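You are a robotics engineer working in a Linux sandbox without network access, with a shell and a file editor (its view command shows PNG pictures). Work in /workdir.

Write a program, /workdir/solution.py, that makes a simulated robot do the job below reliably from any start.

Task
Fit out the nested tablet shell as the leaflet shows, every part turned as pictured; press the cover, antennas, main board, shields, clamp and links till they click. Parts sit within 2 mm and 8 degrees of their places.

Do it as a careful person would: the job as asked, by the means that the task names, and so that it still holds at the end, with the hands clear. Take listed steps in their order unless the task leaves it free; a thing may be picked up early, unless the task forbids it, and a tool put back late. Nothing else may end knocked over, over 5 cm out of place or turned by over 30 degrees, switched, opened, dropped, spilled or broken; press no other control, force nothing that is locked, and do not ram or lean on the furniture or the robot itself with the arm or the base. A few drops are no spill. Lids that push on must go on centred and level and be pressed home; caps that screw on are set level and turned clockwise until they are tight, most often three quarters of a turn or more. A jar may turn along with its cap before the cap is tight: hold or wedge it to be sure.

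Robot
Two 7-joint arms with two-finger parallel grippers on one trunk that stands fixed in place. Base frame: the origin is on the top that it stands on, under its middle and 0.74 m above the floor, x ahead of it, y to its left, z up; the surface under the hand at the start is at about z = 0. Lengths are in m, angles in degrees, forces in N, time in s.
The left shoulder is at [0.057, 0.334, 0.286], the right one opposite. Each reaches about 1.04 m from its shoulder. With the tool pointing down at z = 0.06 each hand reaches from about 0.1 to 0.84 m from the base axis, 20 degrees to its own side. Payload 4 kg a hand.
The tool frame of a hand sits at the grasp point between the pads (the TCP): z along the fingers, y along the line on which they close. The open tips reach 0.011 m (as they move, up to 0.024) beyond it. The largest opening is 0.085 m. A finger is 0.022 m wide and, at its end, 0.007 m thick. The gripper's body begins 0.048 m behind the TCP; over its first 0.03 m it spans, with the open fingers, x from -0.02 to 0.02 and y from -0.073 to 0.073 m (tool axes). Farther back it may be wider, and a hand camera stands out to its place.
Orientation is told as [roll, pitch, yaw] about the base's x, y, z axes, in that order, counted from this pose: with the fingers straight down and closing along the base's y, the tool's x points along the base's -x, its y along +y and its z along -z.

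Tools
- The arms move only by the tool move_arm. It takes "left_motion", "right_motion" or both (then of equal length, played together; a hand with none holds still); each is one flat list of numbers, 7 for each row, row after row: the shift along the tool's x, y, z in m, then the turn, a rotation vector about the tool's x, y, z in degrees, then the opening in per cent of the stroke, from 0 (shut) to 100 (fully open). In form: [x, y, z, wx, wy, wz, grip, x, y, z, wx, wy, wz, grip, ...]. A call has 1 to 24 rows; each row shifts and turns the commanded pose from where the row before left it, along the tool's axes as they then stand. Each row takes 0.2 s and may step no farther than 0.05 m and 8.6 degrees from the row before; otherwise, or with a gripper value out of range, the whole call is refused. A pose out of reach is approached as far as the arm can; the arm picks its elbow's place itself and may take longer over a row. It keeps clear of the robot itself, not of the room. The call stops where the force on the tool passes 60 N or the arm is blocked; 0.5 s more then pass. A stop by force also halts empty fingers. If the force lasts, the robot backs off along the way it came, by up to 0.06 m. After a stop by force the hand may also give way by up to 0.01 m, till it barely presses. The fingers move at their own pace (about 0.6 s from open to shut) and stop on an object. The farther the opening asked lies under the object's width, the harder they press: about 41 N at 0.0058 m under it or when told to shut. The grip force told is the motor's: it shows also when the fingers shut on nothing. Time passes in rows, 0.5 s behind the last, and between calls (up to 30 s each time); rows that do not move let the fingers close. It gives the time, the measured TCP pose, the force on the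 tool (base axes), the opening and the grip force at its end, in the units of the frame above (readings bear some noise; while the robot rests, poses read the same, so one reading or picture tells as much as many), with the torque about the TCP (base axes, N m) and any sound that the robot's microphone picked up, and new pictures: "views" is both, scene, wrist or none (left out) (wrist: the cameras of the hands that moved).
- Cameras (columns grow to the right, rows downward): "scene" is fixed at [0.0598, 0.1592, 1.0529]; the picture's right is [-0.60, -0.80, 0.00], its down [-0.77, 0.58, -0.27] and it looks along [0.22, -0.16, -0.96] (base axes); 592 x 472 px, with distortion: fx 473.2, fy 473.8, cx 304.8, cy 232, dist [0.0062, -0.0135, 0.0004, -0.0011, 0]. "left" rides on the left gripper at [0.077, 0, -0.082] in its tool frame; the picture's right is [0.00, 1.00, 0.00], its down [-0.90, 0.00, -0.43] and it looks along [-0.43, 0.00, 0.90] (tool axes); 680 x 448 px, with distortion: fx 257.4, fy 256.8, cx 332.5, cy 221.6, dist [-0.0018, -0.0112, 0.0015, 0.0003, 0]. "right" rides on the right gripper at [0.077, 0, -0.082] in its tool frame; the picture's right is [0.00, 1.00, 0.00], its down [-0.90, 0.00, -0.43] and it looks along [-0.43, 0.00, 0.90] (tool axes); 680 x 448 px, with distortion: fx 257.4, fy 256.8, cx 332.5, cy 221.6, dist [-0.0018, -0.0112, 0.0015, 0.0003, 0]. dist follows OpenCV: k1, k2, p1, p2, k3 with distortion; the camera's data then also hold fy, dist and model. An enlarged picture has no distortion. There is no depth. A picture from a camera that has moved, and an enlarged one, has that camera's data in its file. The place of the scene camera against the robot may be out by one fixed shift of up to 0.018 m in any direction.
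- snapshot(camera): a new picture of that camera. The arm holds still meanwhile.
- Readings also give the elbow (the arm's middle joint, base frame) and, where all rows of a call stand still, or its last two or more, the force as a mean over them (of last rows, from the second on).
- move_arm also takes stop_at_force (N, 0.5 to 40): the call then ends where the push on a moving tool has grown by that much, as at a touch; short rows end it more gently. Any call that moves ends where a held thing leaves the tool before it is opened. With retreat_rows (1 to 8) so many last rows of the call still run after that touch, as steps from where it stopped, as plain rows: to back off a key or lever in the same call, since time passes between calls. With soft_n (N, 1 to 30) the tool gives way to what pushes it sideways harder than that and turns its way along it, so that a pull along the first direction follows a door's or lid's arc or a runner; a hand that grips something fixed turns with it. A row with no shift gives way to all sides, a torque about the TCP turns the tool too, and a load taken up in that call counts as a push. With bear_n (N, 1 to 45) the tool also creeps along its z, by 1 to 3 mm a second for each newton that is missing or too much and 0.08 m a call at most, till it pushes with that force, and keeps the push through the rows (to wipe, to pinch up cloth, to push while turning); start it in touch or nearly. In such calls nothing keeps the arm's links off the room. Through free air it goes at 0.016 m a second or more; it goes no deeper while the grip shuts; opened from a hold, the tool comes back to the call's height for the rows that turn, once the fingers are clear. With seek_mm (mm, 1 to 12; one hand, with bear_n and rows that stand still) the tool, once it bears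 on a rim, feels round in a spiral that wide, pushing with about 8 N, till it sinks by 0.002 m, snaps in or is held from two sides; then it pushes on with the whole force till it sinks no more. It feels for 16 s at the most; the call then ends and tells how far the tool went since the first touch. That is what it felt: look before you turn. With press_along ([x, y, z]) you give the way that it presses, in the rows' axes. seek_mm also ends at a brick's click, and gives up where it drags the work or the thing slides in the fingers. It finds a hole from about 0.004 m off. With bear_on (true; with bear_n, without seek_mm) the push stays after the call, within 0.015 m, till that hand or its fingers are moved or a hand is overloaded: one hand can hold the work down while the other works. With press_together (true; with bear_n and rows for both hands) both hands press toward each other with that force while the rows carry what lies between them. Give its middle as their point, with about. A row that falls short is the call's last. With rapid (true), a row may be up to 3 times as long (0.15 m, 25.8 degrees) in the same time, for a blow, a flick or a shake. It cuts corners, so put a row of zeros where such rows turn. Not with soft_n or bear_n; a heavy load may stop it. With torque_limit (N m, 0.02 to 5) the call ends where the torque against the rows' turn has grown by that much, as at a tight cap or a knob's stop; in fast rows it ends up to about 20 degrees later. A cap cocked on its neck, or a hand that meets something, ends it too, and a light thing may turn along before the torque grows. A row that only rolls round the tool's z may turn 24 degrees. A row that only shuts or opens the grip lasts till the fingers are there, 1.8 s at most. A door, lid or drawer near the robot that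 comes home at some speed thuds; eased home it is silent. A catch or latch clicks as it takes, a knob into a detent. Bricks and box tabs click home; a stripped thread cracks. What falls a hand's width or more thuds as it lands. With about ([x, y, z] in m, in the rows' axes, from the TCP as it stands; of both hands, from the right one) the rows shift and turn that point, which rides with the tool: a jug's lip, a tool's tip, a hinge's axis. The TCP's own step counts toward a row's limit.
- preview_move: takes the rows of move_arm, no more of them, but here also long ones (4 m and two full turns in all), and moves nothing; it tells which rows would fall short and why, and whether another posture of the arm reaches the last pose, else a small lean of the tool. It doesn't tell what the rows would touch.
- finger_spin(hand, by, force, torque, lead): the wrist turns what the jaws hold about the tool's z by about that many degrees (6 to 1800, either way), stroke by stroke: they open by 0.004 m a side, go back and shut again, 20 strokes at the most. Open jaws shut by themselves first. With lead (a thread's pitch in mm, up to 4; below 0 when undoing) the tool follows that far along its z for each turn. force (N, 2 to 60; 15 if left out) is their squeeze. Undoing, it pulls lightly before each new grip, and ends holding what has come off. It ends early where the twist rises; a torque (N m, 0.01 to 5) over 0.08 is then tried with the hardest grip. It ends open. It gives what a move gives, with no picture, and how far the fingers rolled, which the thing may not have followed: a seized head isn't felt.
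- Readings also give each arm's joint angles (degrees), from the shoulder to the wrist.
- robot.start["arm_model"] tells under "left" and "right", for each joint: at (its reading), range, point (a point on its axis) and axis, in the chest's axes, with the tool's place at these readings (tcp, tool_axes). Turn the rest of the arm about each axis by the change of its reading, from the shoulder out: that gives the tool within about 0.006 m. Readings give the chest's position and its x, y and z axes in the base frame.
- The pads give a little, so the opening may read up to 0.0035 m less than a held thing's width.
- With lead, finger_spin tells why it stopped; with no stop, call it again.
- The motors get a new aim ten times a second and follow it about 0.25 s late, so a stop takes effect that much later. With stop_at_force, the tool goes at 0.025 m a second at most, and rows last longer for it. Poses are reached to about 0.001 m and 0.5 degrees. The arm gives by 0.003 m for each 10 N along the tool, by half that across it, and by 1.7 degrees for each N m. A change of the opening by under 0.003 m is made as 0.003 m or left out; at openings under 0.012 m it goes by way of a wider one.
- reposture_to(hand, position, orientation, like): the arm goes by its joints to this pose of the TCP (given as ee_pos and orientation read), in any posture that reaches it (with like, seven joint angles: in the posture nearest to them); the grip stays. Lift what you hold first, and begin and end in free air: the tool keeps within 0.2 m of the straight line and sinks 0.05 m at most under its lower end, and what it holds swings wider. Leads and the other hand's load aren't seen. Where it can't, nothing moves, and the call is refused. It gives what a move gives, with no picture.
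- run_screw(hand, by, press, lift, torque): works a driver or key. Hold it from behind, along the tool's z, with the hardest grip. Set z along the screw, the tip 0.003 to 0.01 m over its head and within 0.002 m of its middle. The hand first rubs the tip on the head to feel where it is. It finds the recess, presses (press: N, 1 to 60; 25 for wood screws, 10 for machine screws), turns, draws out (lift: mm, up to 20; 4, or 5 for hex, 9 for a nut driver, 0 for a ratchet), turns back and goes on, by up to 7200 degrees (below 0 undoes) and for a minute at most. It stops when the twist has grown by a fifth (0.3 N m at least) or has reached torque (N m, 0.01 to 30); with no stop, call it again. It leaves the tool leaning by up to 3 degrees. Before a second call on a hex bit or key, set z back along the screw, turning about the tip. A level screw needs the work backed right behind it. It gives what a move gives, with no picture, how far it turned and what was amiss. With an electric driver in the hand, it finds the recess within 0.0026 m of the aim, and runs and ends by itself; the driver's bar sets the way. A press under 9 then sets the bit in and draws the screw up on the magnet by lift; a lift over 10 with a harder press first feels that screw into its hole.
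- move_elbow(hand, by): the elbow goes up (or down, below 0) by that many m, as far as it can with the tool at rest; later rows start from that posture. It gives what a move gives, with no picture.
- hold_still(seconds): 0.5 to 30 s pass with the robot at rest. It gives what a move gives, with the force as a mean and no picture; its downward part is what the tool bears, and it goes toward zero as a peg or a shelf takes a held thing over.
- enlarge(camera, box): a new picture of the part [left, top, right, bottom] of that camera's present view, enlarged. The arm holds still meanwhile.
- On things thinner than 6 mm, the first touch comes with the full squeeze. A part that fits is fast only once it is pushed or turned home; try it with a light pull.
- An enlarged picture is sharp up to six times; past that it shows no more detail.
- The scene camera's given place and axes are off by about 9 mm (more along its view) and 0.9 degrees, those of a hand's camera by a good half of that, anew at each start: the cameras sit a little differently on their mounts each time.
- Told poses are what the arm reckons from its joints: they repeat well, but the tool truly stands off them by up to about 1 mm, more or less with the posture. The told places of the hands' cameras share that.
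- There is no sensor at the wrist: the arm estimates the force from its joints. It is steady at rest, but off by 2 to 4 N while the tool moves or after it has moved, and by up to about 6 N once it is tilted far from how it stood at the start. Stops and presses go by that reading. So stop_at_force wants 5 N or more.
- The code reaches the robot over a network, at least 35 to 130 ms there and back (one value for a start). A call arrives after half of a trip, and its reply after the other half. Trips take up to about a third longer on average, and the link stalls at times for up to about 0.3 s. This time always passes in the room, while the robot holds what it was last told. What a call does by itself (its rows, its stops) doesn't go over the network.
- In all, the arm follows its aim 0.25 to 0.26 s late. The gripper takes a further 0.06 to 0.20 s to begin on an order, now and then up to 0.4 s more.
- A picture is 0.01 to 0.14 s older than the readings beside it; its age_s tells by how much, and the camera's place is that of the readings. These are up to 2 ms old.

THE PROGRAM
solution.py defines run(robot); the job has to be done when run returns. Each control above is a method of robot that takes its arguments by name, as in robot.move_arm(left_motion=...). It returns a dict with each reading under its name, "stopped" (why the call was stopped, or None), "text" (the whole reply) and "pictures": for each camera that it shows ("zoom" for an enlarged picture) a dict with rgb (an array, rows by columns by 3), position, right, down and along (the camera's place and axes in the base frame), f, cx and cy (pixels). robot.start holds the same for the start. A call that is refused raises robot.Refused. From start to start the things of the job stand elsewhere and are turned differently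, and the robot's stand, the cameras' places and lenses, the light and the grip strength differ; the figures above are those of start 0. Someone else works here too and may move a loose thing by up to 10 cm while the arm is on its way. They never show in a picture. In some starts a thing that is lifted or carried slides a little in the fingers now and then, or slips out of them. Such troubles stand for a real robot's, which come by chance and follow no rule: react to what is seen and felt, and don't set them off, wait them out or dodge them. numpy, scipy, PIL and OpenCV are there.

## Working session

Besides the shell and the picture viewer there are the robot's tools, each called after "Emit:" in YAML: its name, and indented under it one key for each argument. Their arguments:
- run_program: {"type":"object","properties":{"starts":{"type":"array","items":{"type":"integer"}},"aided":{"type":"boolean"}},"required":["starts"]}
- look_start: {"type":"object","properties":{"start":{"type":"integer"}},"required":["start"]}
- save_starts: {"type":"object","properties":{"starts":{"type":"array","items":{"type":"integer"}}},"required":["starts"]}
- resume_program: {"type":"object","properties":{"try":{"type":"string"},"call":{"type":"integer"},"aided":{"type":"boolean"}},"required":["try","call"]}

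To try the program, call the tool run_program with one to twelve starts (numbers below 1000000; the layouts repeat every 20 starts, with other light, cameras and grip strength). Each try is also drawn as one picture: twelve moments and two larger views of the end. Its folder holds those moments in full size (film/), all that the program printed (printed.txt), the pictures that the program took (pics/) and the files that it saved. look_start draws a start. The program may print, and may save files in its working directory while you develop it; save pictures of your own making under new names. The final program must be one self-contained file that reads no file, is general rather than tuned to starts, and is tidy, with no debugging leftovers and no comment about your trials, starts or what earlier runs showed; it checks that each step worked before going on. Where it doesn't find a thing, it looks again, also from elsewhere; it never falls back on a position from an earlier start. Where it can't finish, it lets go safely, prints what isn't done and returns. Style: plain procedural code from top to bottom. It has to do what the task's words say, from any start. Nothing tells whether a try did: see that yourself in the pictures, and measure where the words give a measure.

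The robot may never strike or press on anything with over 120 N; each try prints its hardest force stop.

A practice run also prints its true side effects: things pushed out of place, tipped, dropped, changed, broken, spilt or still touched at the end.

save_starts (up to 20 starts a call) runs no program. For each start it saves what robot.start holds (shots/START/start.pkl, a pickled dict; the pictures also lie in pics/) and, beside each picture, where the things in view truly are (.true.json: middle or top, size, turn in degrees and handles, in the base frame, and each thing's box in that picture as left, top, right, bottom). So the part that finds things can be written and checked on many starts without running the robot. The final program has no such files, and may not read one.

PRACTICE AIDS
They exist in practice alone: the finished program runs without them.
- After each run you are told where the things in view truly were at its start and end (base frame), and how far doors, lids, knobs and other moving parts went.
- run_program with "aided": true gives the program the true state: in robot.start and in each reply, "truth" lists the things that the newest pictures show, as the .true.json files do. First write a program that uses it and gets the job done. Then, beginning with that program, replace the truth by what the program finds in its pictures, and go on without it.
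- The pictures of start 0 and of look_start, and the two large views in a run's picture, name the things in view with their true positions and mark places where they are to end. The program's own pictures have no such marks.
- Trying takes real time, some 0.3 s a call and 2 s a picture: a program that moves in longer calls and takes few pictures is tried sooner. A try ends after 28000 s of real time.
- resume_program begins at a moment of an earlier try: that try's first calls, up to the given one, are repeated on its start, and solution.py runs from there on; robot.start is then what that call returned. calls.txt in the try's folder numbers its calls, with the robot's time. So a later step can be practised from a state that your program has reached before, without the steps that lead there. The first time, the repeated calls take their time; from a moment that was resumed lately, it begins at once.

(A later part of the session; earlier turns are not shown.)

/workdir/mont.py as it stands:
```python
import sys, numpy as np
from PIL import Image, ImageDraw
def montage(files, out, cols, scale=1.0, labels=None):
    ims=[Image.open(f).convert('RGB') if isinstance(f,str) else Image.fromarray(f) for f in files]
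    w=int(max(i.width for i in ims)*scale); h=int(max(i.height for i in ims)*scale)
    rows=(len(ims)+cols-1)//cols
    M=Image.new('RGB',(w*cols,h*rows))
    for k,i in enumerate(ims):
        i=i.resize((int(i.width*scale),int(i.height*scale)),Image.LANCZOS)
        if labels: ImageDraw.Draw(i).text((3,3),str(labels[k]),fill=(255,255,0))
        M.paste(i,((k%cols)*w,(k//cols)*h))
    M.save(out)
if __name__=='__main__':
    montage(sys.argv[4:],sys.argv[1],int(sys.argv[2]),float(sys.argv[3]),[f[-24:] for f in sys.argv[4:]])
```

```bash
cd /workdir && cat src/e_look.py src/f_handle.py
```

```text
# ---------------------------------------------------------------- looking for a part

LEAFLET_FOOT = 190.0
MAT_SQUARES = [(side * x, y) for side in (-1, 1) for x, y in ((225, -110), (400, -110), (400, 70), (225, 70))]
BENCH_SQUARES = np.array([(x, y) for x in range(-400, 401, 200) for y in (-110, 80)])
# The levels at which a loose part may lie, and the colour round it there.
GROUNDS = ((STAND_LEVEL, MAT), (MAT_LEVEL, MAT), (TABLE_LEVEL, TABLE), (3.0, SHELL_GREY))


def overlook(hands, x, y, half, yaw):
    """A sharp picture, from as straight above as a hand gets, of a square of the bench; x, y and yaw are the shell's."""
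    choices = [(hand, viewpoints(hand, outward(hand.shell, [x, y, 0]), yaw_of(hand.shell) + yaw, 1.9 * half, ahead=12))
               for hand in hands]
    choices = [(min(cost for cost, _ in options) + hand.parked, hand, options) for hand, options in choices if options]
    for _, hand, options in sorted(choices, key=lambda choice: choice[0]):
        try:
            take_turn(hand, hands)
            go_to_look(hand, options)
        except OutOfSight:
            continue
        square = [x, y, 0] + corners(half + 35, half + 35)
        return [(hand, close_view(hand, outward(hand.shell, square)), outward(hand.shell, [x, y, 0]), half)]
    return []


def survey(hands, squares, half, yaw):
    return [picture for x, y in squares for picture in overlook(hands, x, y, half, yaw)]


def candidates(kind, pictures, grounds):
    """The likeliest frames of a part in these pictures, in the shell's frame, with their scores."""
    spots = [(score, frame, hand, view) for hand, view, middle, half in pictures for level, colour in grounds
             for score, frame in spot_parts(view, kind, middle + UP * (level - kind.skirt), half + 20, colour, 3)
             if score > 0.2 and inward(hand.shell, frame.origin)[1] < LEAFLET_FOOT]
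    found = []
    for score, frame, hand, view in sorted(spots, key=lambda spot: -spot[0])[:12 * len(grounds)]:
        for guess in either_way(kind, frame):
            frame, support = fit_part(view, kind, guess, 2.0, 7.0)
            flaws = colour_miss(view, kind, frame) + vagueness([view], kind, frame)
            found.append((1.5 * score + 0.7 * support - 2 * flaws, relative(hand.shell, frame)))
    return found


def overlap(kind, frame, other_kind, other_frame):
    """Whether, seen from above, the middle of one of two parts lies in the other."""
    return any(np.all(np.abs(inward(levelled(outer), inner.origin)[:2]) < np.array(size[:2]) / 2 + 3)
               for size, outer, inner in ((kind.size, frame, other_frame), (other_kind.size, other_frame, frame)))


def find_mat(pictures, side):
    """The frame of the light blue mat on one side of the shell; of each spot the dullest picture counts, for the glare."""
    grid = plan_grid(330, 330, 2.0) + [side * 330, -20, MAT_LEVEL]
    layers = [sample(view, outward(hand.shell, grid)) for hand, view, _, _ in pictures]
    blue = np.min([np.where(inside, colours[..., 2], np.inf) for colours, inside in layers], axis=0)
    return spot_rectangle(np.where(blue < np.inf, blue, TABLE[2]), grid, MAT_HALF, {0: 1.0, 12: 0.0}, 1.0)[1]


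def find_stands(job):
    """Looks over both mats and notes where the part for each seat lies; big parts come first, as small ones show in them."""
    pictures = survey(job.hands, MAT_SQUARES, 100, 0)
    job.mats = [find_mat(pictures, side) for side in (-1, 1)]
    found = [(score + kind.size[0] * kind.size[1] / 4000, kind, frame) for kind in dict.fromkeys(seat.kind for seat in SEATS)
             for score, frame in candidates(kind, pictures, GROUNDS[:1]) if score > 0.2]
    for _, kind, frame in sorted(found, key=lambda candidate: -candidate[0]):
        seats = [seat for seat in SEATS if seat.kind is kind and seat not in job.stands]
        if seats and not any(overlap(kind, frame, seat.kind, stand) for seat, stand in job.stands.items()):
            job.stands[seats[0]] = frame


def depths_under(kind, place, relief):
    """How deep the points of a part's foot would lie in what is known to be at this frame of the shell."""
    return depth_in_ground(relief, place, plan_grid(kind.size[0] / 2 - 1, kind.size[1] / 2 - 1, 1.0))


def search(job, seat, last):
    """Where a part may be, in any posture: close to where it was last, farther round that, and then anywhere on the bench.
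    A match counts less where something else is known to lie."""
    rounds = [(BENCH_SQUARES, 100, 270), (BENCH_SQUARES + [60, -60], 100, 90), (BENCH_SQUARES - [60, -60], 100, 180)]
    if last is not None:
        rounds[:0] = [([last[:2]], 60, 0), (last[:2] + corners(70, 70)[:, :2], 70, 90)]
    tried = [frame_of(other).origin for other in job.fitted if other.kind is seat.kind]
    for squares, half, yaw in rounds:
        pictures, found = survey(job.hands, squares, half, yaw), []
        for number, shape in enumerate(postures(seat.kind)):
            for score, frame in candidates(shape, pictures, GROUNDS[min(number, 1):]):
                taken = np.median(depths_under(shape, frame, job.relief)) > min(3.5, 1 - frame.origin[2])
                found.append((score - 0.2 * number - 0.5 * taken, frame))
        fresh = (frame for score, frame in sorted(found, key=lambda candidate: -candidate[0]) if score > 0.35
                 and all(np.linalg.norm((frame.origin - place)[:2]) > min(seat.kind.size[:2]) * 0.7 for place in tried))
        for frame in islice(fresh, 1 + min(len(squares), 3)):
            tried.append(frame.origin)
            yield frame


# ---------------------------------------------------------------- measuring a part

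def view_of(hand, kind, frame, margin):
    outline = corners(kind.size[0] / 2 + margin, kind.size[1] / 2 + margin, kind.size[2])
    return close_view(hand, outward(frame, outline))


def triangulate(views, kind, frames):
    """Slides a part's frame in each of two pictures along its line of sight, to where the two come nearest."""
    tops = np.array([outward(frame, UP * kind.size[2]) for frame in frames])
    sights = tops - [view.camera.origin for view in views]
    shares = np.linalg.lstsq(sights.T * [1, -1], tops[1] - tops[0], rcond=None)[0]
    return [frame._replace(origin=frame.origin + share * sight) for frame, share, sight in zip(frames, shares, sights)]


def fit_in_both(views, kind, guesses, shift, angle, tilt=4.0):
    """How well two pictures bear out the part, and its frame in space."""
    frames = triangulate(views, kind, [fit_part(view, kind, guess, shift, angle)[0] for view, guess in zip(views, guesses)])
    frame = frames[0]._replace(origin=(frames[0].origin + frames[1].origin) / 2)
    offsets = [np.clip(frame.origin - seen.origin, -0.8, 0.8) for seen in frames]
    views = [SimpleNamespace(**{**vars(view), "camera": view.camera._replace(origin=view.camera.origin + offset)})
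             for view, offset in zip(views, offsets)]
    for _ in range(2):
        frame, support = settle_on_edges(views, kind, frame, (2, 2, 2, tilt, tilt, 3))
    return support - 2 * max(min(colour_miss(view, kind, frame) for view in views) - 0.25, 0), frame


def fits_near(views, kind, guess):
    """Fits of a part: first as it is thought to lie, then anywhere near there at any height, turn and tilt."""
    yield fit_in_both(views, kind, [guess, guess], 5.0, 9.0)
    spots = [max((spot_parts(view, kind, guess.origin, 16, colour, 1)[0] for colour in (MAT, TABLE, SHELL_GREY)),
                 key=lambda spot: spot[0])[1] for view in views]
    top = np.mean([outward(frame, UP * kind.size[2]) for frame in triangulate(views, kind, spots)], axis=0)
    for tilt, count in ((0, 1), (12, 6), (26, 10), (40, 12)):
        for flat, direction in product(either_way(kind, spots[0]), np.arange(count) * 360 / count):
            axes = small_turn(turn("z", direction) @ [tilt, 0, 0]) @ flat.axes
            support, frame = fit_in_both(views, kind, [Frame(top - axes @ UP * kind.size[2], axes)] * 2, 2.0, 6.0 + tilt / 5)
            yield support, frame
            if support > 0.45:
                yield fit_in_both(views, kind, [frame, frame], 2.0, 3.0)


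def on_stand(kind, place):
    return (abs(place.origin[2] + kind.skirt - STAND_LEVEL) < 1.8 and tilt_of(place) < 5
            and np.any(np.abs(place.origin[:2]) > NEST_HALF))


def implausibility(kind, place, relief):
    """What speaks against a part at this frame of the shell: it would be sunk into something, or hang in the air."""
    depths = depths_under(kind, place, relief)
    return 0.15 * max(np.percentile(depths, 80) - kind.skirt - 1.5, 0) + 0.04 * max(-depths.max() - 3, 0)


def recognise(views, kind, guess, shell, relief):
    """The first of a part's postures that two pictures bear out near the guess, and its frame there."""
    for shape in postures(kind):
        best = (0.67, None, None)
        for support, frame in fits_near(views, shape, guess):
            score, place = support - 2 * vagueness(views, shape, frame), relative(shell, frame)
            if shape is not kind:
                score -= implausibility(shape, place, relief) + on_stand(shape, place)
            elif support < 0.85 and not on_stand(kind, place):
                score -= implausibility(kind, place, relief)
            best = max(best, (score, support, frame), key=lambda fit: fit[0])
            if best[0] > 0.85:
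                break
        if best[1]:
            return shape, come_to_rest(views, shape, *best[1:])
    raise Missing(f"the {kind.name} is not there")


def come_to_rest(views, kind, support, frame):
    """The frame without the tilt and height that are only the pictures' error."""
    flat = level_frame(*(outward(frame, UP * kind.size[2]) - UP * kind.size[2]), yaw_of(frame))
    flat_support, flat = fit_in_both(views, kind, [flat, flat], 2.0, 4.0, tilt=0.0)
    if flat_support < support - 0.12 or tilt_of(frame) > 12:
        return frame
    levels = FLOOR + np.array([STAND_LEVEL - kind.skirt, MAT_LEVEL, TABLE_LEVEL])
    level = levels[np.abs(levels - flat.origin[2]).argmin()]
    return at_level(levelled(flat), level if abs(level - flat.origin[2]) < 1.8 else flat.origin[2])


def look_twice(hand, kind, guess, yaw):
    """Close pictures of a part from two sides."""
    options = viewpoints(hand, guess.origin, yaw, CLEAR_HEIGHT + max(kind.size) / 2)
    go_to_look(hand, options)
    first = view_of(hand, kind, guess, 16)

    def parallax(pose):
        sights = guess.origin - [first.camera.origin, outward(tool_frame(pose), hand.mount.origin)]
        return np.linalg.norm(np.subtract(*(sights / sights[:, 2:])))

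    go_to_look(hand, [(cost + abs(unwound(hand, pose).yaw - hand.pose.yaw) / 30 + 60 * max(0.38 - parallax(pose), 0), pose)
                      for cost, pose in options if parallax(pose) > 0.2])
    return [first, view_of(hand, kind, guess, 16)]


def examine(hand, kind, guess, yaw, relief):
    """A part's posture and its frame in the base."""
    return recognise(look_twice(hand, kind, guess, yaw), kind, guess, hand.shell, relief)


def confirm(hand, kind, frame):
    """Looks at the part once more from between the open fingers."""
    seen, support = fit_part(view_of(hand, kind, frame, 8), kind, frame, 2.5, 2.0)
    if support < 0.4:
        raise Missing(f"the {kind.name} is no longer there")
    return seen._replace(origin=(seen.origin + frame.origin) / 2)


def sight_shell(hand):
    """The shell's frame as the camera finds it from here, which takes out the arm's error in this posture."""
    view = close_view(hand, outward(hand.shell, corners(125, 78)))
    numbers, rays = find_bosses(view, hand.shell, 3.0)

    def misses(change):
        found = boss_misses(view.camera, nudged(hand.shell, change), numbers, rays).ravel() / 0.06
        return np.concatenate([found, change / [1, 1, 0.4, 0.08, 0.08, 0.2]])

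    if len(numbers) < 2:
        return hand.shell
    return nudged(hand.shell, least_squares(misses, np.zeros(6), loss="soft_l1", f_scale=2.0).x)

# ---------------------------------------------------------------- taking, setting down and pressing

CARRY_LEVEL, RIBBON_CARRY_LEVEL = 34.0, 95.0
HARDEST_PRESS = 53.0


def holds(hand, grip):
    return hand.squeeze > 5 and grip.width - 3.6 < hand.gap < grip.width + 1.5


def carrying(hand, kind, frame, grip):
    """The pose that holds a part over this frame, just high enough to clear everything on the bench."""
    level = RIBBON_CARRY_LEVEL if kind is CHARGING_BOARD else CARRY_LEVEL
    return gripping(hand, at_level(frame, level + frame.origin[2] - lowest_level(frame, kind.size)), grip)


def poised(hand, frame, grip, distance):
    return gripping(hand, nudged(frame, [0, 0, distance, 0, 0, 0]), grip)


def held_frame(hand, grip):
    return compose(hand.tool, relative(tool_frame(gripping(hand, ORIGIN, grip)), ORIGIN))


def take(hand, kind, frame, grip):
    """Grips a part and lifts it; gives the grip as it came out."""
    hand.opening = grip.width + PLAY
    travel(hand, poised(hand, frame, grip, 12), CLEAR_HEIGHT)
    frame = confirm(hand, kind, frame)
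    go(hand, poised(hand, frame, grip, 7), step=4, across=0.6, upward=0.8)
    move(hand, poised(hand, frame, grip, -0.2), step=2)
    miss = (hand.tool.origin - gripping(hand, frame, grip).position) @ frame.axes @ turn("z", grip.yaw)
    if miss[2] > 2.2:
        raise Trouble(f"the fingers do not get down beside the {kind.name}")
    grip = grip._replace(tips=grip.tips + turn("z", grip.yaw) @ (miss * [1, 0, 1]))
    set_opening(hand, grip.width - 5)
    if not holds(hand, grip):
        raise Trouble(f"the fingers did not close on the {kind.name}")
    go(hand, carrying(hand, kind, frame, grip), step=6)
    if tilt_of(frame) > 1:
        go(hand, carrying(hand, kind, levelled(frame), grip), step=6)
    return grip


def check_hold(hand, kind, grip):
    """The grip as the camera sees it. The fingers keep a part centred and square, but it may slide along them;
    one that seems to have come toward the camera may as well have sunk, which does no harm."""
    view = view_of(hand, kind, held_frame(hand, grip), 6)
    along = turn("z", grip.yaw)[:, 0]
    shifts = np.arange(-5, 5.1, 0.25)
    supports = [edge_support(view, kind, held_frame(hand, grip._replace(tips=grip.tips + along * shift))) for shift in shifts]
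    best = np.argmax(supports - 0.1 * (np.abs(shifts) > 0.8))
    if not holds(hand, grip) or supports[best] < 0.25:
        raise Trouble(f"the {kind.name} has slipped in the fingers")
    return grip._replace(tips=grip.tips + along * (shifts[best] if shifts[best] < -1.6 else min(shifts[best] / 2, 0.5)))


def set_down(hand, kind, goal, grip):
    """Carries the held part to a frame of the shell, lowers it till it or the fingers touch, and lets go."""
    frame = compose(hand.shell, goal)
    go(hand, carrying(hand, kind, frame, grip), step=18)
    go(hand, gripping(hand, at_level(frame, FLOOR + 12), grip), step=6)
    grip = check_hold(hand, kind, grip)
    frame = at_level(levelled(compose(sight_shell(hand), goal)), frame.origin[2] + grip.drop)
    pose = gripping(hand, frame, grip)
    for height in (3.5, 5.5, 5.5):
        go(hand, raised(pose, height), step=3, across=0.3, upward=0.8)
        move(hand, raised(pose, -1.5), step=1.2)
        miss = hand.tool.origin - pose.position
        if miss[2] < 0.7 or np.abs(miss[:2]).max() < 0.55:
            break
    move(hand, at_height(pose, hand.tool.origin[2]))
    set_opening(hand, grip.width + PLAY)
    go(hand, raised(pose, 22), step=6)


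def let_go(hand):
    """Lowers whatever the fingers still hold onto what lies below, opens them and rises."""
    if hand.squeeze > 5 and hand.gap > 2:
        move(hand, at_height(hand.pose, tip_reach(hand, hand.gap)), step=3, stop_at_force=6)
        set_opening(hand, min(hand.gap + PLAY, STROKE))
    move(hand, at_height(hand.pose, max(hand.pose.position[2], CLEAR_HEIGHT)), step=8)


def bear_down(hand, touch, depths):
    """Pushes straight down, ever harder, till something clicks; gives how far over this pose the fingers stop."""
    at_rest, slack = hand.force, np.zeros(3)
    for depth in depths:
        reply = move(hand, touch._replace(position=touch.position - UP * depth + slack), step=1.5)
        if hand.clicked or reply["stopped"] or np.linalg.norm(hand.force) > HARDEST_PRESS:
            break
        slack += (hand.force - at_rest) * [0.2, 0.2, 0]
    proud = hand.tool.origin[2] - touch.position[2]
    move(hand, raised(touch, 1), step=4)
    move(hand, raised(touch, 22), step=5)
    return proud


def touches(hands, point, yaw):
    """The hands and poses that put shut fingertips on a point of the shell's frame, along this yaw; easiest first.
    A leaning hand touches with the low edge of its tips, so it may as well stand crosswise."""
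    options = []
    for hand, lean, turned in product(hands, (0, -12, -20, -28), (0, 90, 180, 270)):
        tip = [FINGER_WIDTH / 2 * -np.sign(lean), 0, tip_reach(hand, 0)]
        pose = Pose(outward(hand.shell, point), yaw_of(hand.shell) + yaw + turned, lean)
        pose = pose._replace(position=outward(tool_frame(pose), np.negative(tip)))
        if within_reach(hand, pose) and (turned % 180 == 0 or lean <= -20):
            swing = abs(unwound(hand, pose).yaw - hand.pose.yaw)
            options.append((hand.parked - lean / 6 + across_body(hand, pose) / 10 + swing / 400, hand, pose))
    return [option[1:] for option in sorted(options, key=lambda option: option[0])]


def hover(hands, point, yaw):
    """Brings shut fingertips just over a point of the shell's frame; gives the hand and the pose at which they touch it."""
    for hand, touch in touches(hands, point, yaw):
        take_turn(hand, hands)
        if can_follow(hand, [raised(touch, 20), touch]):
            hand.opening = 0.0
            travel(hand, raised(touch, 12), CLEAR_HEIGHT)
            go(hand, raised(touch, 4), step=4, across=0.7, upward=0.5)
            return hand, touch
    raise Trouble("no hand gets there")


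def press(hands, seat):
    """Presses on a part with shut fingers, till it clicks if it is to; tells whether it went home."""
    length, width, height = seat.kind.size
    spot = [seat.x + (seat.press or 0), np.clip(seat.y, -61, 61), seat.level + height]
    hand, touch = hover(hands, spot, 0 if length >= width else 90)
    if seat.press is None:
        return bear_down(hand, touch, [2.5]) < 1.0
    return bear_down(hand, touch, [4, 7, 10, 13, *range(16, 36, 2)]) < 0.4 or any(each.clicked for each in hands)


def drag(hands, kind, frame, goal, relief):
    """Slides a part from one frame of the shell to another with the shut fingertips: under a light push on its top
    or, on the table, which holds it faster than they do, from behind."""
    behind = on_table(kind, frame) and spot_behind(kind, frame, goal, relief)
    spot = behind or spot_on_top(kind, frame, relief)
    hand, touch = hover(hands, spot.origin, yaw_of(spot))
    for depth in range(2, 10):
        move(hand, raised(touch, -depth), step=2)
        if hand.tool.origin[2] > hand.pose.position[2] + 1.4:
            break
    middle, angle = outward(hand.shell, frame.origin), turn_from(kind, frame, goal)
    shift = (outward(hand.shell, goal.origin) - middle) * [1, 1, 0]
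    if behind:
        move(hand, at_height(hand.pose, hand.tool.origin[2] - 0.2))
        shift *= 1 + 3 / np.linalg.norm(shift)
    end = middle + turn("z", angle) @ (hand.pose.position - middle) + shift
    move(hand, hand.pose._replace(position=end, yaw=hand.pose.yaw + angle), step=2, stop_at_force=12)
    move(hand, raised(hand.pose, 24), step=5)


def stand_up(hands, shape, place):
    """Stands a part that lies upside down on its side; gives a level frame under it, with x the way its top faces."""
    for hand, start, poses in turnings(hands, shape, place):
        take_turn(hand, hands)
        if can_follow(hand, poses):
            grip = take(hand, shape, start, turning_grip(shape))
            goal = stood_up(start, grip)
            pose = gripping(hand, goal, grip)
            go(hand, raised(pose, 20), step=6)
            move(hand, pose, step=2)
            set_opening(hand, grip.width + PLAY)
            go(hand, raised(pose, 25), step=6)
            middle = outward(goal, UP * shape.size[2] / 2)
            return relative(hand.shell, level_frame(*middle[:2], start.origin[2], yaw_of(start)))
    raise Trouble(f"no hand can turn the {shape.name} over")


def turn_over(hands, shape, place):
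    """Stands a tumbled part on its side, unless it stands so, and tips it over with shut fingertips that rise as they push."""
    if shape.size[0] > shape.size[2]:
        place = stand_up(hands, shape, place)
    thickness, height = sorted(shape.size[::2])
    hand, touch = hover(hands, outward(place, [thickness / 2 + 5 + FINGER_WIDTH / 2, 0, height - 6.7]), yaw_of(place))
    move(hand, touch, step=2)
    move(hand, touch._replace(position=touch.position + compose(hand.shell, place).axes @ [-16, 0, 9.6]), step=2)
    move(hand, raised(hand.pose, 24), step=5)
    return place
```

```bash
cd /workdir && cat src/g_run.py devlib.py mk.sh lg2.sh sh.sh
```

```text
# ---------------------------------------------------------------- the job

TRIES = 30


def misplacement(kind, frame, goal):
    """How far the worst corner of a part lies from where it belongs, seen from above."""
    error = level_frame(*inward(goal, frame.origin)[:2], 0, turn_from(kind, goal, frame))
    outline = corners(kind.size[0] / 2, kind.size[1] / 2)
    return np.abs(outward(error, outline) - outline).max()


def choose_carry(job, seat, place):
    """The cheapest carry that an arm can follow, if any; its hand has the bench to itself afterwards."""
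    for carry in plan(job, seat, place)[:12]:
        hand = carry.hand
        take_turn(hand, job.hands)
        start, goal = (gripping(hand, compose(hand.shell, end), carry.grip) for end in (carry.start, carry.goal))
        if can_follow(hand, [raised(start, 30), start, raised(start, 20), raised(goal, 20), goal]):
            return carry
    return None


def look_at(job, seat, place):
    """Examines a part, if it can with the hand that will take it; gives that hand, its posture and its frame in the shell."""
    kind = seat.kind
    lookers = [(hand, hand.pose.yaw) for hand in sorted(job.hands, key=lambda hand: hand.parked)]
    carry = misplacement(kind, place, frame_of(seat)) > 4 and choose_carry(job, seat, place)
    if carry:
        lookers.insert(0, (carry.hand, yaw_of(compose(carry.hand.shell, carry.start)) + carry.grip.yaw))
    for hand, yaw in lookers:
        try:
            take_turn(hand, job.hands)
            shape, frame = examine(hand, kind, compose(hand.shell, place), yaw, job.relief)
        except OutOfSight:
            continue
        place = relative(hand.shell, frame)
        if any(twin.kind is kind and misplacement(kind, place, frame_of(twin)) < 2.5 and place.origin[2] < twin.level + 2.5
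               for twin in job.fitted):
            raise Missing(f"that {kind.name} is the one that is fitted already")
        if on_stand(shape, place):
            note_stand(job, seat, place)
        return hand, shape, place
    raise Missing(f"no camera gets over the {kind.name}")


def note_stand(job, seat, place):
    """Notes the stand that a part lies on; whatever else was taken to lie there lies elsewhere."""
    former = job.stands.pop(seat, None)
    for other, stand in list(job.stands.items()):
        if other not in job.fitted and overlap(seat.kind, place, other.kind, stand):
            del job.stands[other]
            if other.kind is seat.kind and former:
                job.stands[other] = former
    job.stands[seat] = place
    job.relief = bench_relief(job, seat)


def carry_on(job, seat, looker, carry):
    """Carries a part that has just been examined; gives the frame at which it was let go."""
    hand, start = carry.hand, compose(carry.hand.shell, carry.start)
    job.failed.append(carry)
    if hand is not looker:
        shape, seen = examine(hand, seat.kind, start, yaw_of(start) + carry.grip.yaw, job.relief)
        if shape is not seat.kind or misplacement(shape, seen, start) > 6:
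            raise Trouble(f"the two cameras disagree on the {shape.name}")
        start = aligned(shape, seen, start)
    grip = take(hand, seat.kind, start, carry.grip)
    job.failed.clear()
    set_down(hand, seat.kind, carry.goal, grip)
    return carry.goal


def in_seat(hand, seat, place):
    """Whether a part that the hand has just looked at lies in its seat."""
    if misplacement(seat.kind, place, frame_of(seat)) > 4:
        return False
    return misplacement(seat.kind, relative(sight_shell(hand), compose(hand.shell, place)), frame_of(seat)) < 1.6


def bring_nearer(job, seat, hand, place):
    """Slides a part into a seat that is close by, or carries it, or else makes room for the fingers; gives its new frame."""
    kind, goal = seat.kind, frame_of(seat)
    if misplacement(kind, place, goal) < 9 and job.attempts["slide"] < 2:
        job.attempts["slide"] += 1
    elif carry := len(job.failed) < 3 and choose_carry(job, seat, place):
        goal = carry_on(job, seat, hand, carry)
        job.attempts.clear()
        return goal
    else:
        goal = roomier_place(job, seat, place)
        job.slides.append(goal)
        job.failed.clear()
    drag(job.hands, kind, place, goal, job.relief)
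    return goal


def advance(job, seat, hand, shape, place):
    """Takes the next step with a part that the hand has just examined; gives where it lies then, or None once it is home."""
    if shape is not seat.kind:
        bay = turning_seat(job, shape)
        if misplacement(shape, place, frame_of(bay)) > 4:
            place = bring_nearer(job, bay, hand, place)
        if misplacement(shape, place, frame_of(bay)) > 4:
            return place
        return turn_over(job.hands, shape, aligned(shape, levelled(place), frame_of(bay)))
    if in_seat(hand, seat, place) and job.attempts["press"] <= job.attempts["slide"]:
        job.attempts["press"] += 1
        return None if press(job.hands, seat) else frame_of(seat)
    return bring_nearer(job, seat, hand, place)


def fit_one(job, seat, place):
    """Finds a part, from this place on, brings it into its seat and presses it home, trying anew after each mishap.
    Tells whether all went smoothly."""
    places = search(job, seat, place and place.origin)
    job.relief, job.failed, job.slides, job.attempts = bench_relief(job, seat), [], [], Counter()
    for hand in job.hands:
        hand.clicked = False
    smooth = True
    for _ in range(TRIES):
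        try:
            place = place or next(places, None)
            if place is None:
                break
            place = advance(job, seat, *look_at(job, seat, place))
            if place is None:
                job.fitted.append(seat)
                return smooth
            places = search(job, seat, place.origin)
        except Missing as trouble:
            print(f"{trouble}; looking elsewhere")
            place, smooth = None, False
        except Trouble as trouble:
            print(f"{trouble}; trying again")
            hand = min(job.hands, key=lambda each: each.parked)
            place, places, smooth = None, search(job, seat, inward(hand.shell, hand.tool.origin)), False
            let_go(hand)
    raise Trouble(f"the {seat.kind.name} could not be fitted")


def lies_on(upper, lower):
    apart = np.abs([upper.x - lower.x, upper.y - lower.y])
    return upper.level > lower.level and np.all(2 * apart < np.add(upper.kind.size, lower.kind.size)[:2])


def recheck(job):
    """Makes sure that the earlier parts which merely lie in their brackets, with nothing on them, are still there."""
    for seat in job.fitted[:-1]:
        if seat.press is None and not any(lies_on(other, seat) for other in job.fitted):
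            job.fitted.remove(seat)
            fit_one(job, seat, frame_of(seat))


def run(robot):
    hands = [make_hand(robot, name) for name in ("left", "right")]
    job = SimpleNamespace(hands=hands, mats=[], stands={}, fitted=[], relief=None, failed=[], slides=[], attempts=Counter())
    try:
        find_shell(hands)
        find_stands(job)
        for seat in SEATS:
            if not fit_one(job, seat, job.stands.get(seat)) or seat is SEATS[-1]:
                recheck(job)
        print("All parts are fitted.")
    except (Trouble, robot.Refused) as trouble:
        print(f"Stopped: {trouble}. Not done:", ", ".join(seat.kind.name for seat in SEATS if seat not in job.fitted))
    for hand in sorted(hands, key=lambda each: each.parked):
        try:
            let_go(hand)
            park(hand)
        except (Trouble, robot.Refused) as trouble:
            print(f"The {hand.name} hand stays where it is: {trouble}")

import pickle,time,os,traceback,builtins
cv2.setNumThreads(1)
LOG=open('log.txt','w',buffering=1); JL=open('joints.txt','w',buffering=1)
def print(*a): builtins.print(*a,file=LOG)
np.set_printoptions(precision=2,suppress=True,linewidth=200)
KN={'kitted charging board':CHARGING_BOARD,'vibration motor':MOTOR,'headphone jack':JACK,'volume key block':KEYS,'rear camera':REAR_CAMERA,'front camera':FRONT_CAMERA,'battery cell':CELL,'speaker box':SPEAKER,'port cover':COVER,'ribbon clamp':CLAMP,'main board':MAIN_BOARD,'large shield':LARGE_SHIELD,'small shield':SMALL_SHIELD,'antenna':ANTENNA,'battery link':LINK}
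def plain(o):
    if isinstance(o,Frame): return ('#F',tuple(o))
    if isinstance(o,Pose): return ('#P',tuple(o))
    if isinstance(o,SimpleNamespace): return ('#N',{k:plain(v) for k,v in vars(o).items() if k!='robot'})
    return o
def unplain(o):
    if isinstance(o,tuple) and len(o)==2 and isinstance(o[0],str) and o[0][0]=='#':
        return Frame(*o[1]) if o[0]=='#F' else Pose(*o[1]) if o[0]=='#P' else SimpleNamespace(**{k:unplain(v) for k,v in o[1].items()})
    return o
CALLS=[0]; ROBOT=[None]; T0=time.time()
def save_job(job,name):
    pickle.dump(dict(calls=CALLS[0],hands=[plain(h) for h in job.hands],fitted=[SEATS.index(s) for s in job.fitted],
        mats=[tuple(m) for m in job.mats],stands={SEATS.index(s):tuple(f) for s,f in job.stands.items()}),open(name,'wb')); print('STATE',name,'after call',CALLS[0],'real %.0fs cpu %.0fs'%(time.time()-T0,time.process_time()))
def load_job(robot,name):
    d=pickle.load(open(name,'rb')); hands=[unplain(h) for h in d['hands']]; CALLS[0]=d['calls']
    for h in hands: h.robot=robot
    return SimpleNamespace(hands=hands,fitted=[SEATS[n] for n in d['fitted']],failed=[],mats=[Frame(*m) for m in d.get('mats',[])],stands={SEATS[n]:Frame(*f) for n,f in d.get('stands',{}).items()})
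class Spy:
    def __init__(s,robot): s.r=robot; s.start=robot.start; s.Refused=robot.Refused; s.last=None; s.truth=None; ROBOT[0]=s; s.joints={}
    def __getattr__(s,n):
        f=getattr(s.r,n)
        def g(**k):
            CALLS[0]+=1
            try: r=f(**k)
            except s.Refused as e: print('   ## REFUSED',CALLS[0],n,e); raise
            if n in('reposture_to','move_elbow'): print('   elbow',n,k['hand'],s.joints.get(k['hand']),'->',r[k['hand']+'_joint angles'],'t=%.0f'%r['time'],r['stopped'] or '')
            s.last=r
            s.joints.update({h:r[h+'_joint angles'] for h in ('left','right') if h+'_joint angles' in r})
            for h in ('left','right'):
                if n=='move_arm' and h+'_motion' in k: builtins.print(CALLS[0],h,*r[h+'_ee_pos'],*r[h+'_orientation'],*r[h+'_joint angles'],*r[h+'_elbow'],file=JL)
            if r.get('truth'): s.truth=r['truth']
            extra=[l for l in r['text'].split('\n') if not l.startswith(('left','right','time','chest','stops so far')) and l.strip()] if n in('move_arm','hold_still') else []
            if n=='preview_move' and 'fall short' in r['text']: extra=[r['text'][r['text'].find('(row'):][:70]]
            if extra or r.get('stopped'): print('   ##',CALLS[0],n,'t=%.0f'%r.get('time',0),extra)
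            return r
        return g
def overlay(v,kind,F,col=(255,0,255)):
    im=v.image.copy()
    p,n,d=edges_of(kind); eye=inward(F,v.camera.origin)
    p=p-np.outer(d*(np.sum((eye-p)*n,-1)>0),UP)
    for q in project(v,outward(F,p)): cv2.circle(im,(int(round(q[0]*8)),int(round(q[1]*8))),8,col,-1,cv2.LINE_AA,3)
    return im
NF=[0]; KEEP=[]
def record(tag,kind,views,F,**more):
    n=NF[0]; NF[0]+=1
    truth=[t for t in ROBOT[0].truth or [] if t['name'] in KN and KN[t['name']].name==kind.name]
    pickle.dump(dict(tag=tag,kind=kind.name,views=[plain(v) for v in views],F=tuple(F),truth=truth,**more),open('rec%03d.pkl'%n,'wb'))
    ims=[overlay(v,kind,F) for v in views]; ims=[cv2.resize(i,(i.shape[1]*400//i.shape[0],400)) for i in ims]
    cv2.imwrite('rec%03d.jpg'%n,np.hstack(ims)[...,::-1])
    return n,truth
_cv=close_view
def close_view(hand,points):
    KEEP.append(_cv(hand,points)); del KEEP[:-2]; return KEEP[-1]
_fib=fit_in_both; TRIED=[]
def fit_in_both(*a,**k):
    r=_fib(*a,**k)
    if not k: TRIED.append(r)
    return r
_rg=recognise
def recognise(views,kind,guess,shell,relief):
    del TRIED[:]; r=None
    try: r=_rg(views,kind,guess,shell,relief); return r
    finally:
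        shape,F=r or (kind,max(TRIED,key=lambda t:t[0])[1]); s=max(TRIED,key=lambda t:t[0]-0.2*np.linalg.norm(t[1].origin-F.origin))[0]
        n,truth=record('exam',shape,views,F,guess=tuple(guess),shell=tuple(shell)); P=relative(shell,F)
        mid=outward(F,UP*shape.size[2]/2); t=min(truth,key=lambda t:np.linalg.norm(np.array(t['centre'])*1000-mid),default=None)
        print('   exam#%d %s sup %.2f/%d'%(n,min(JOB[0].hands,key=lambda h:h.parked).name[0],s,len(TRIED)),'NONE' if not r else '' if len(shape.marks)>1 else 'DOWN' if shape.size[0]>shape.size[2] else 'SIDE',P.origin[:2].round(1),'z %.1f yaw %.0f tilt %.1f'%(F.origin[2],yaw_of(P),tilt_of(F)),'moved %.1f'%np.linalg.norm((F.origin-guess.origin)[:2]),
              *(['| true',(np.array(t['centre'])*1000-mid).round(1),'tilt',t['tilt']] if t else []))
_to=turn_over
def turn_over(hands,shape,place):
    print('  TURN'); r=_to(hands,shape,place); return r
_su=stand_up
def stand_up(hands,shape,place):
    r=_su(hands,shape,place); h=min(hands,key=lambda h:h.parked); v=view_of(h,shape,compose(h.shell,r),14)
    n,truth=record('stood',shape,[v],compose(h.shell,r)); print('   stood#%d'%n,[(inward(compose(h.shell,r),np.array(t['centre'])*1000).round(1),t['tilt']) for t in truth]); return r
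_co=confirm
def confirm(hand,kind,frame):
    try: r=_co(hand,kind,frame); return r
    finally:
        F,s=fit_part(KEEP[-1],kind,frame,2.5,2.0); n,_=record('conf',kind,KEEP[-1:],F); print('   conf#%d sup %.2f'%(n,s),relative(frame,F).origin[:2])
_go=go
def go(hand,goal,step=35.0,**k):
    c=CALLS[0]; _go(hand,goal,step,**k)
    if k: print('   nudged %d'%(CALLS[0]-c),hand.tool.origin-goal.position,'F',hand.force)
_mv=move
def move(hand,goal,step=35.0,**o):
    r=_mv(hand,goal,step,**o)
    if step<=2: print('   push',hand.tool.origin-goal.position,'F',hand.force)
    return r
_so=set_opening
def set_opening(hand,o):
    r=_so(hand,o); print('   open %.1f gap %.1f sq %.1f'%(o,hand.gap,hand.squeeze),'F',hand.force,'t=%.1f'%r['time']); return r
_fb=find_bosses
def find_bosses(view,shell,search):
    r=_fb(view,shell,search)
    if search<10: BOS[:]=list(r[0])
    return r
BOS=[]
_ss=sight_shell
def sight_shell(hand):
    S=_ss(hand); here=inward(hand.shell,hand.tool.origin)*[1,1,0]
    print('   shell',len(BOS),inward(hand.shell,outward(S,here))-here,'%.2f'%yaw_of(relative(hand.shell,S))); LASTSHELL[:]=[S]; return S
LASTSHELL=[]
_take=take
def take(hand,kind,frame,g):
    print('  carry',hand.name,'grip',g.yaw,g.lean,g.tips,'drop %.1f'%g.drop,'d %.0f'%np.linalg.norm(wrist_from_shoulder(hand,gripping(hand,frame,g))))
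    return _take(hand,kind,frame,g)
DROPS={}; STEP=[0]
_sd=set_down
def set_down(hand,kind,goal,grip):
    if not any(np.allclose(goal.origin,frame_of(s).origin) and s.kind is kind for s in SEATS): print('  REST',goal.origin,'%.0f'%yaw_of(goal))
    if DROPS.get(STEP[0]):
        share=DROPS[STEP[0]].pop(0); end=unwound(hand,carrying(hand,kind,compose(hand.shell,goal),grip))
        frames=path(hand,hand.pose,end,18,7.5); k=int(share*len(frames)); tail=frames[max(k-8,0):k+3]
        if k>8: send(hand,frames[:k-8])
        rows=rows_along(hand.aim,tail,hand.opening); hand.opening=grip.width+3
        for n in range(min(k,8),len(tail)): rows[7*n+6]=100*hand.opening/STROKE
        take_reading(hand,hand.robot.move_arm(**{hand.name+'_motion':rows},views='none'))
        hand.aim,hand.pose=hand.tool,unwound(hand,pose_of(hand.tool)); hand.squeeze=0
        raise Trouble('DEV DROP at %.2f'%share)
    return _sd(hand,kind,goal,grip)
_ch=check_hold
def check_hold(hand,kind,grip):
    F=held_frame(hand,grip)
    try: r=_ch(hand,kind,grip)
    finally: n,_=record('hold',kind,KEEP[-1:],held_frame(hand,grip),grip=tuple(grip))
    v=KEEP[-1]; al=turn('z',grip.yaw)[:,0]; s,d=max((edge_support(v,kind,held_frame(hand,grip._replace(tips=grip.tips+al*x))),x) for x in np.arange(-5,5.1,0.25))
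    print('  SLID' if abs(d)>1.3 or s<0.45 else '   hold',n,d,'sup0 %.2f sup %.2f'%(edge_support(v,kind,held_frame(hand,grip)),s),'gap %.1f'%hand.gap); return r
_is=in_seat
def in_seat(hand,seat,place):
    del LASTSHELL[:]; r=_is(hand,seat,place); frame=compose(hand.shell,place)
    if LASTSHELL: e=relative(frame_of(seat),relative(LASTSHELL[0],frame)); print('  INSEAT' if r else '  OFFSEAT',e.origin,'%.1f'%yaw_of(e),'tilt %.1f'%tilt_of(e))
    return r
_pr=press
def press(hands,seat):
    r=_pr(hands,seat); print('  HOME' if r else '  NOT HOME'); return r
def show_truth(robot,kind,shell):
    for t in robot.truth or []:
        if KN.get(t['name']) is kind: print('   TRUTH',t['name'],inward(shell,np.array(t['centre'])*1000)[:2],t['yaw'],'tilt',t['tilt'],t['foot_top_z'])
_fo=fit_one; UPTO=[19]
FLIP=set(); RE=[False]; NORE=[False]
def fit_one(job,seat,place):
    n=SEATS.index(seat); JOB[:]=[job]
    if RE[0]: print('  RECHECK',n)
    else:
        save_job(job,'j%02d.pkl'%n); STEP[0]=n
        if n>=UPTO[0]: raise Trouble('dev stop')
        print('=====',n,seat.kind.name)
    try:
        if n in FLIP and not RE[0]:
            job.relief,job.failed,job.slides,job.attempts=bench_relief(job,seat),[],[],Counter()
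            hand,_,place=look_at(job,seat,place); shape=postures(seat.kind)[1]; ts=turning_seat(job,shape)
            if seat.kind.size[0]>seat.kind.size[1]: place=nudged(place,[0,0,seat.kind.skirt*0,0,0,90])
            carry=choose_carry(job,ts,place); carry=carry._replace(start=carry.start)
            start=compose(carry.hand.shell,carry.start); set_down(carry.hand,shape,carry.goal,take(carry.hand,shape,start,carry.grip))
            place=turn_over(job.hands,shape,carry.goal); print('  PREFLIPPED')
        return _fo(job,seat,place) or NORE[0]
    except Trouble as e:
        if not GO_ON: raise
        print('  GAVE UP',e); job.fitted.append(seat); return True
    finally: show_truth(ROBOT[0],seat.kind,job.hands[0].shell)
_re=recheck
def recheck(job):
    RE[0]=True
    try: _re(job)
    finally: RE[0]=False
_dr=drag
def drag(hands,kind,frame,goal,relief):
    print('  DRAG',(goal.origin-frame.origin)[:2].round(0),'%.0f'%wrap(yaw_of(goal)-yaw_of(frame),kind.period or 1)); _dr(hands,kind,frame,goal,relief)
_ho=hover
def hover(hands,point,yaw):
    h,t=_ho(hands,point,yaw); print('   hover',h.name,'lean',t.lean); return h,t
JOB=[]; GO_ON=False
_run=run
def dev_run(robot,state=None,upto=19,drop=0.0,tries=8,go_on=False,skip=(),norecheck=False,flip=()):
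    global TRIES,GO_ON
    robot=Spy(robot); UPTO[0]=upto; TRIES=tries; GO_ON=go_on; NORE[0]=norecheck; FLIP.update(flip)
    rng=np.random.default_rng(int(abs(sum(robot.start['left_ee_pos']))*1e4)+upto)
    for n in range(19):
        if rng.random()<drop and n not in skip: DROPS[n]=[rng.uniform(0.05,0.98)]
    try:
        if state:
            job=load_job(robot,'/workdir/runs/'+state)
            if not job.stands: find_stands(job)
            for seat in SEATS[len(job.fitted):]:
                try:
                    if not fit_one(job,seat,job.stands.get(seat)) or seat is SEATS[-1]: recheck(job)
                except Trouble as e: print('Stopped',e); break
        else: _run(robot)
        if JOB and len(JOB[0].fitted)==19:
            for h,v,_,_ in overlook(JOB[0].hands,0,0,125,0)[:1]: cv2.imwrite('end.jpg',close_view(h,outward(h.shell,corners(125,80))).image[...,::-1])
        print('END real %.0fs'%(time.time()-T0))
    except Exception: print('CRASH',traceback.format_exc())
_ov=overlook; NO=[0]
def overlook(hands,x,y,half,yaw):
    r=_ov(hands,x,y,half,yaw)
    if r:
        pickle.dump(dict(pics=[(plain(h),plain(v),m,hf) for h,v,m,hf in r],truth=ROBOT[0].truth,step=STEP[0]),open('over%02d.pkl'%NO[0],'wb'))
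        print('   over#%d'%NO[0],r[0][0].name,'at %.0f %.0f'%(x,y),'z %.0f'%r[0][0].pose.position[2]); NO[0]+=1
    return r
_ac=adjust_camera
def adjust_camera(hand,sightings):
    m=_ac(hand,sightings); print('   calib',hand.name,len(sightings),len(sightings[-1][1]),'yaw %.0f z %.0f miss %.3f'%(hand.pose.yaw,hand.pose.position[2],m),hand.shell.origin[:2],'%.2f'%yaw_of(hand.shell)); return m
_cf=can_follow
def can_follow(hand,poses):
    r=_cf(hand,poses)
    if not r and all(within_reach(hand,p) for p in poses):
        f=lambda p:'(%s yaw %.0f lean %.0f d %.0f az %.0f)'%(p.position.round(),unwound(hand,p).yaw,p.lean,np.linalg.norm(wrist_from_shoulder(hand,p)),bearing(hand,p))
        print('   CANNOT',hand.name,'J',ROBOT[0].joints.get(hand.name),'->',f(poses[0]),'..',f(poses[-1]))
    return r
#!/bin/bash
# mk.sh "python args for dev_run"
cat src/*.py devlib.py > solution.py
printf '\ndef run(robot):\n    dev_run(robot,%s)\n' "$1" >> solution.py
python3 -c "import ast;ast.parse(open('solution.py').read())"
#!/bin/bash
python3 lg.py "$@" | sed 's/ [0-9]*:[lr]\(-\?[0-9]\+\)\?\b//g; s/DEV DROP at /D/g; s/GAVE UP could not be fitted/GAVEUP/g; s/what looks like is something else/else/g; s/do not get down beside /notdown/g; s/did not close on /noclose/g; s/the \(left\|right\) hand did not get through (something holds it back)/heldback/g; s/the \(left\|right\) hand did not get through (stopped in[^>]*/stopped/g; s/\.\]/]/g; s/\. / /g; s/held thing left the tool/SLIP/g' | tr -s ' \n' | grep -v '^ *$' | grep -v '^ *[0-9]*: [lr][-0-9]* <D0.[0-9]*> [lr][-0-9]* ok *$' | cut -c1-${W:-230}
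#!/bin/bash
# sh.sh RUN_START STEP [maxlines]: log of one step
awk -v n=$2 '/^=====/{on=($2==n)} on' runs/$1*/log.txt | grep -v "stops so far: 1'\]\|^STATE\|TRUTH" | sed 's/; the commanded pose is now the measured one//; s/  */ /g' | cut -c1-${4:-150} | head -${3:-30}
```

```bash
cd /workdir && ./sh.sh 045_start137 6 80 | grep -v "push\|nudged" ; ls runs/045_start137 | head -100 | tr '\n' ' '
```

```text
===== 6 volume keys
 exam#24 l sup 0.92/1 [403.8 -89.7] z 13.0 yaw 64 tilt 0.0 moved 0.5
 elbow reposture_to left [-46.0, 17.5, -39.8, 57.9, 11.4, 108.2, 10.6] -> [-20.7, 14.1, -0.3, 57.9, 0.4, 108.0, 20.7] t=562 
 carry left grip 90 0 [-0. -4.7 2.6] drop 0.2 d 638
 conf#25 sup 0.73 [0.02 0.92]
 open 19.0 gap 24.0 sq 23.7 F [ 1.1 -0.1 0.4] t=575.4
 ## 451 move_arm t=580 ['stopped in row 12 (left hand): the held thing left the tool']
the left hand did not get through (stopped in row 12 (left hand): the held thing left the tool); trying again
 over#8 left at 213 -23 z 114
 exam#26 l sup 0.94/9 [267.7 -48.9] z 5.0 yaw -115 tilt 0.0 moved 8.6
 carry left grip 270 0 [-0. -4.7 2.6] drop 0.2 d 517
 conf#27 sup 0.67 [-0.12 -0.07]
 open 19.0 gap 24.0 sq 27.2 F [-0.9 0.9 0.4] t=624.5
 hold 28 0.0 sup0 0.65 sup 0.65 gap 24.0
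 shell 5 [ 0.48 -0.49 -0.01] -0.02
 open 30.0 gap 30.1 sq 0.0 F [-0.6 0.1 0.6] t=648.5
 exam#29 l sup 0.94/1 [-15.4 62. ] z 13.0 yaw -0 tilt 0.0 moved 1.1
 shell 7 [ 0.35 -0.46 -0.04] 0.02
 INSEAT [ 0.23 -0.56 -0.4 ] -0.4 tilt 0.0
 hover left lean 0
 HOME
 RECHECK 2
 exam#30 l sup 0.99/1 [90.3 52.2] z 13.0 yaw -1 tilt 0.0 moved 0.8
 shell 7 [ 0.14 -0.5 0.27] -0.02
 INSEAT [ 0.14 -0.23 -0.71] -0.6 tilt 0.0
 hover left lean 0
 HOME
 RECHECK 3
 exam#31 l sup 0.97/1 [ 90.3 -53.1] z 13.0 yaw -0 tilt 0.0 moved 0.3
 shell 6 [ 0.47 -0.37 0.07] -0.02
 INSEAT [-0.12 0.23 -0.66] 0.0 tilt 0.1
 hover left lean 0
 HOME
 RECHECK 4
 exam#32 l sup 0.97/1 [ 48.1 -62.4] z 13.0 yaw 0 tilt 0.0 moved 0.4
 shell 7 [ 0.16 -0.43 0.16] -0.04
 INSEAT [ 0.01 -0.03 -0.73] 0.1 tilt 0.0
 hover left lean 0
 HOME
 RECHECK 5
 exam#33 l sup 0.96/1 [48.1 62.4] z 13.0 yaw -0 tilt 0.0 moved 0.7
 shell 5 [ 0.1 -0.63 0.14] -0.00
 INSEAT [ 0. -0.01 -0.6 ] -0.0 tilt 0.0
 hover left lean 0
 HOME
calls.txt end.jpg film film.png j00.pkl j01.pkl j02.pkl j03.pkl j04.pkl j05.pkl j06.pkl j07.pkl j08.pkl j09.pkl j10.pkl j11.pkl j12.pkl j13.pkl j14.pkl j15.pkl j16.pkl j17.pkl j18.pkl joints.txt log.txt over00.pkl over01.pkl over02.pkl over03.pkl over04.pkl over05.pkl over06.pkl over07.pkl over08.pkl over09.pkl over10.pkl pics printed.txt rec000.jpg rec000.pkl rec001.jpg rec001.pkl rec002.jpg rec002.pkl rec003.jpg rec003.pkl rec004.jpg rec004.pkl rec005.jpg rec005.pkl rec006.jpg rec006.pkl rec007.jpg rec007.pkl rec008.jpg rec008.pkl rec009.jpg rec009.pkl rec010.jpg rec010.pkl rec011.jpg rec011.pkl rec012.jpg rec012.pkl rec013.jpg rec013.pkl rec014.jpg rec014.pkl rec015.jpg rec015.pkl rec016.jpg rec016.pkl rec017.jpg rec017.pkl rec018.jpg rec018.pkl rec019.jpg rec019.pkl rec020.jpg rec020.pkl rec021.jpg rec021.pkl rec022.jpg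 rec022.pkl rec023.jpg rec023.pkl rec024.jpg rec024.pkl rec025.jpg rec025.pkl rec026.jpg rec026.pkl rec027.jpg rec027.pkl rec028.jpg rec028.pkl rec029.jpg rec029.pkl rec030.jpg rec030.pkl 
```

```bash
cd /workdir && cd runs/045_start137 && python3 ../../mont.py /workdir/v/k137.png 1 0.9 rec024.jpg rec026.jpg rec027.jpg rec028.jpg 2>&1 | tail -1
```

```text
(no output)
```

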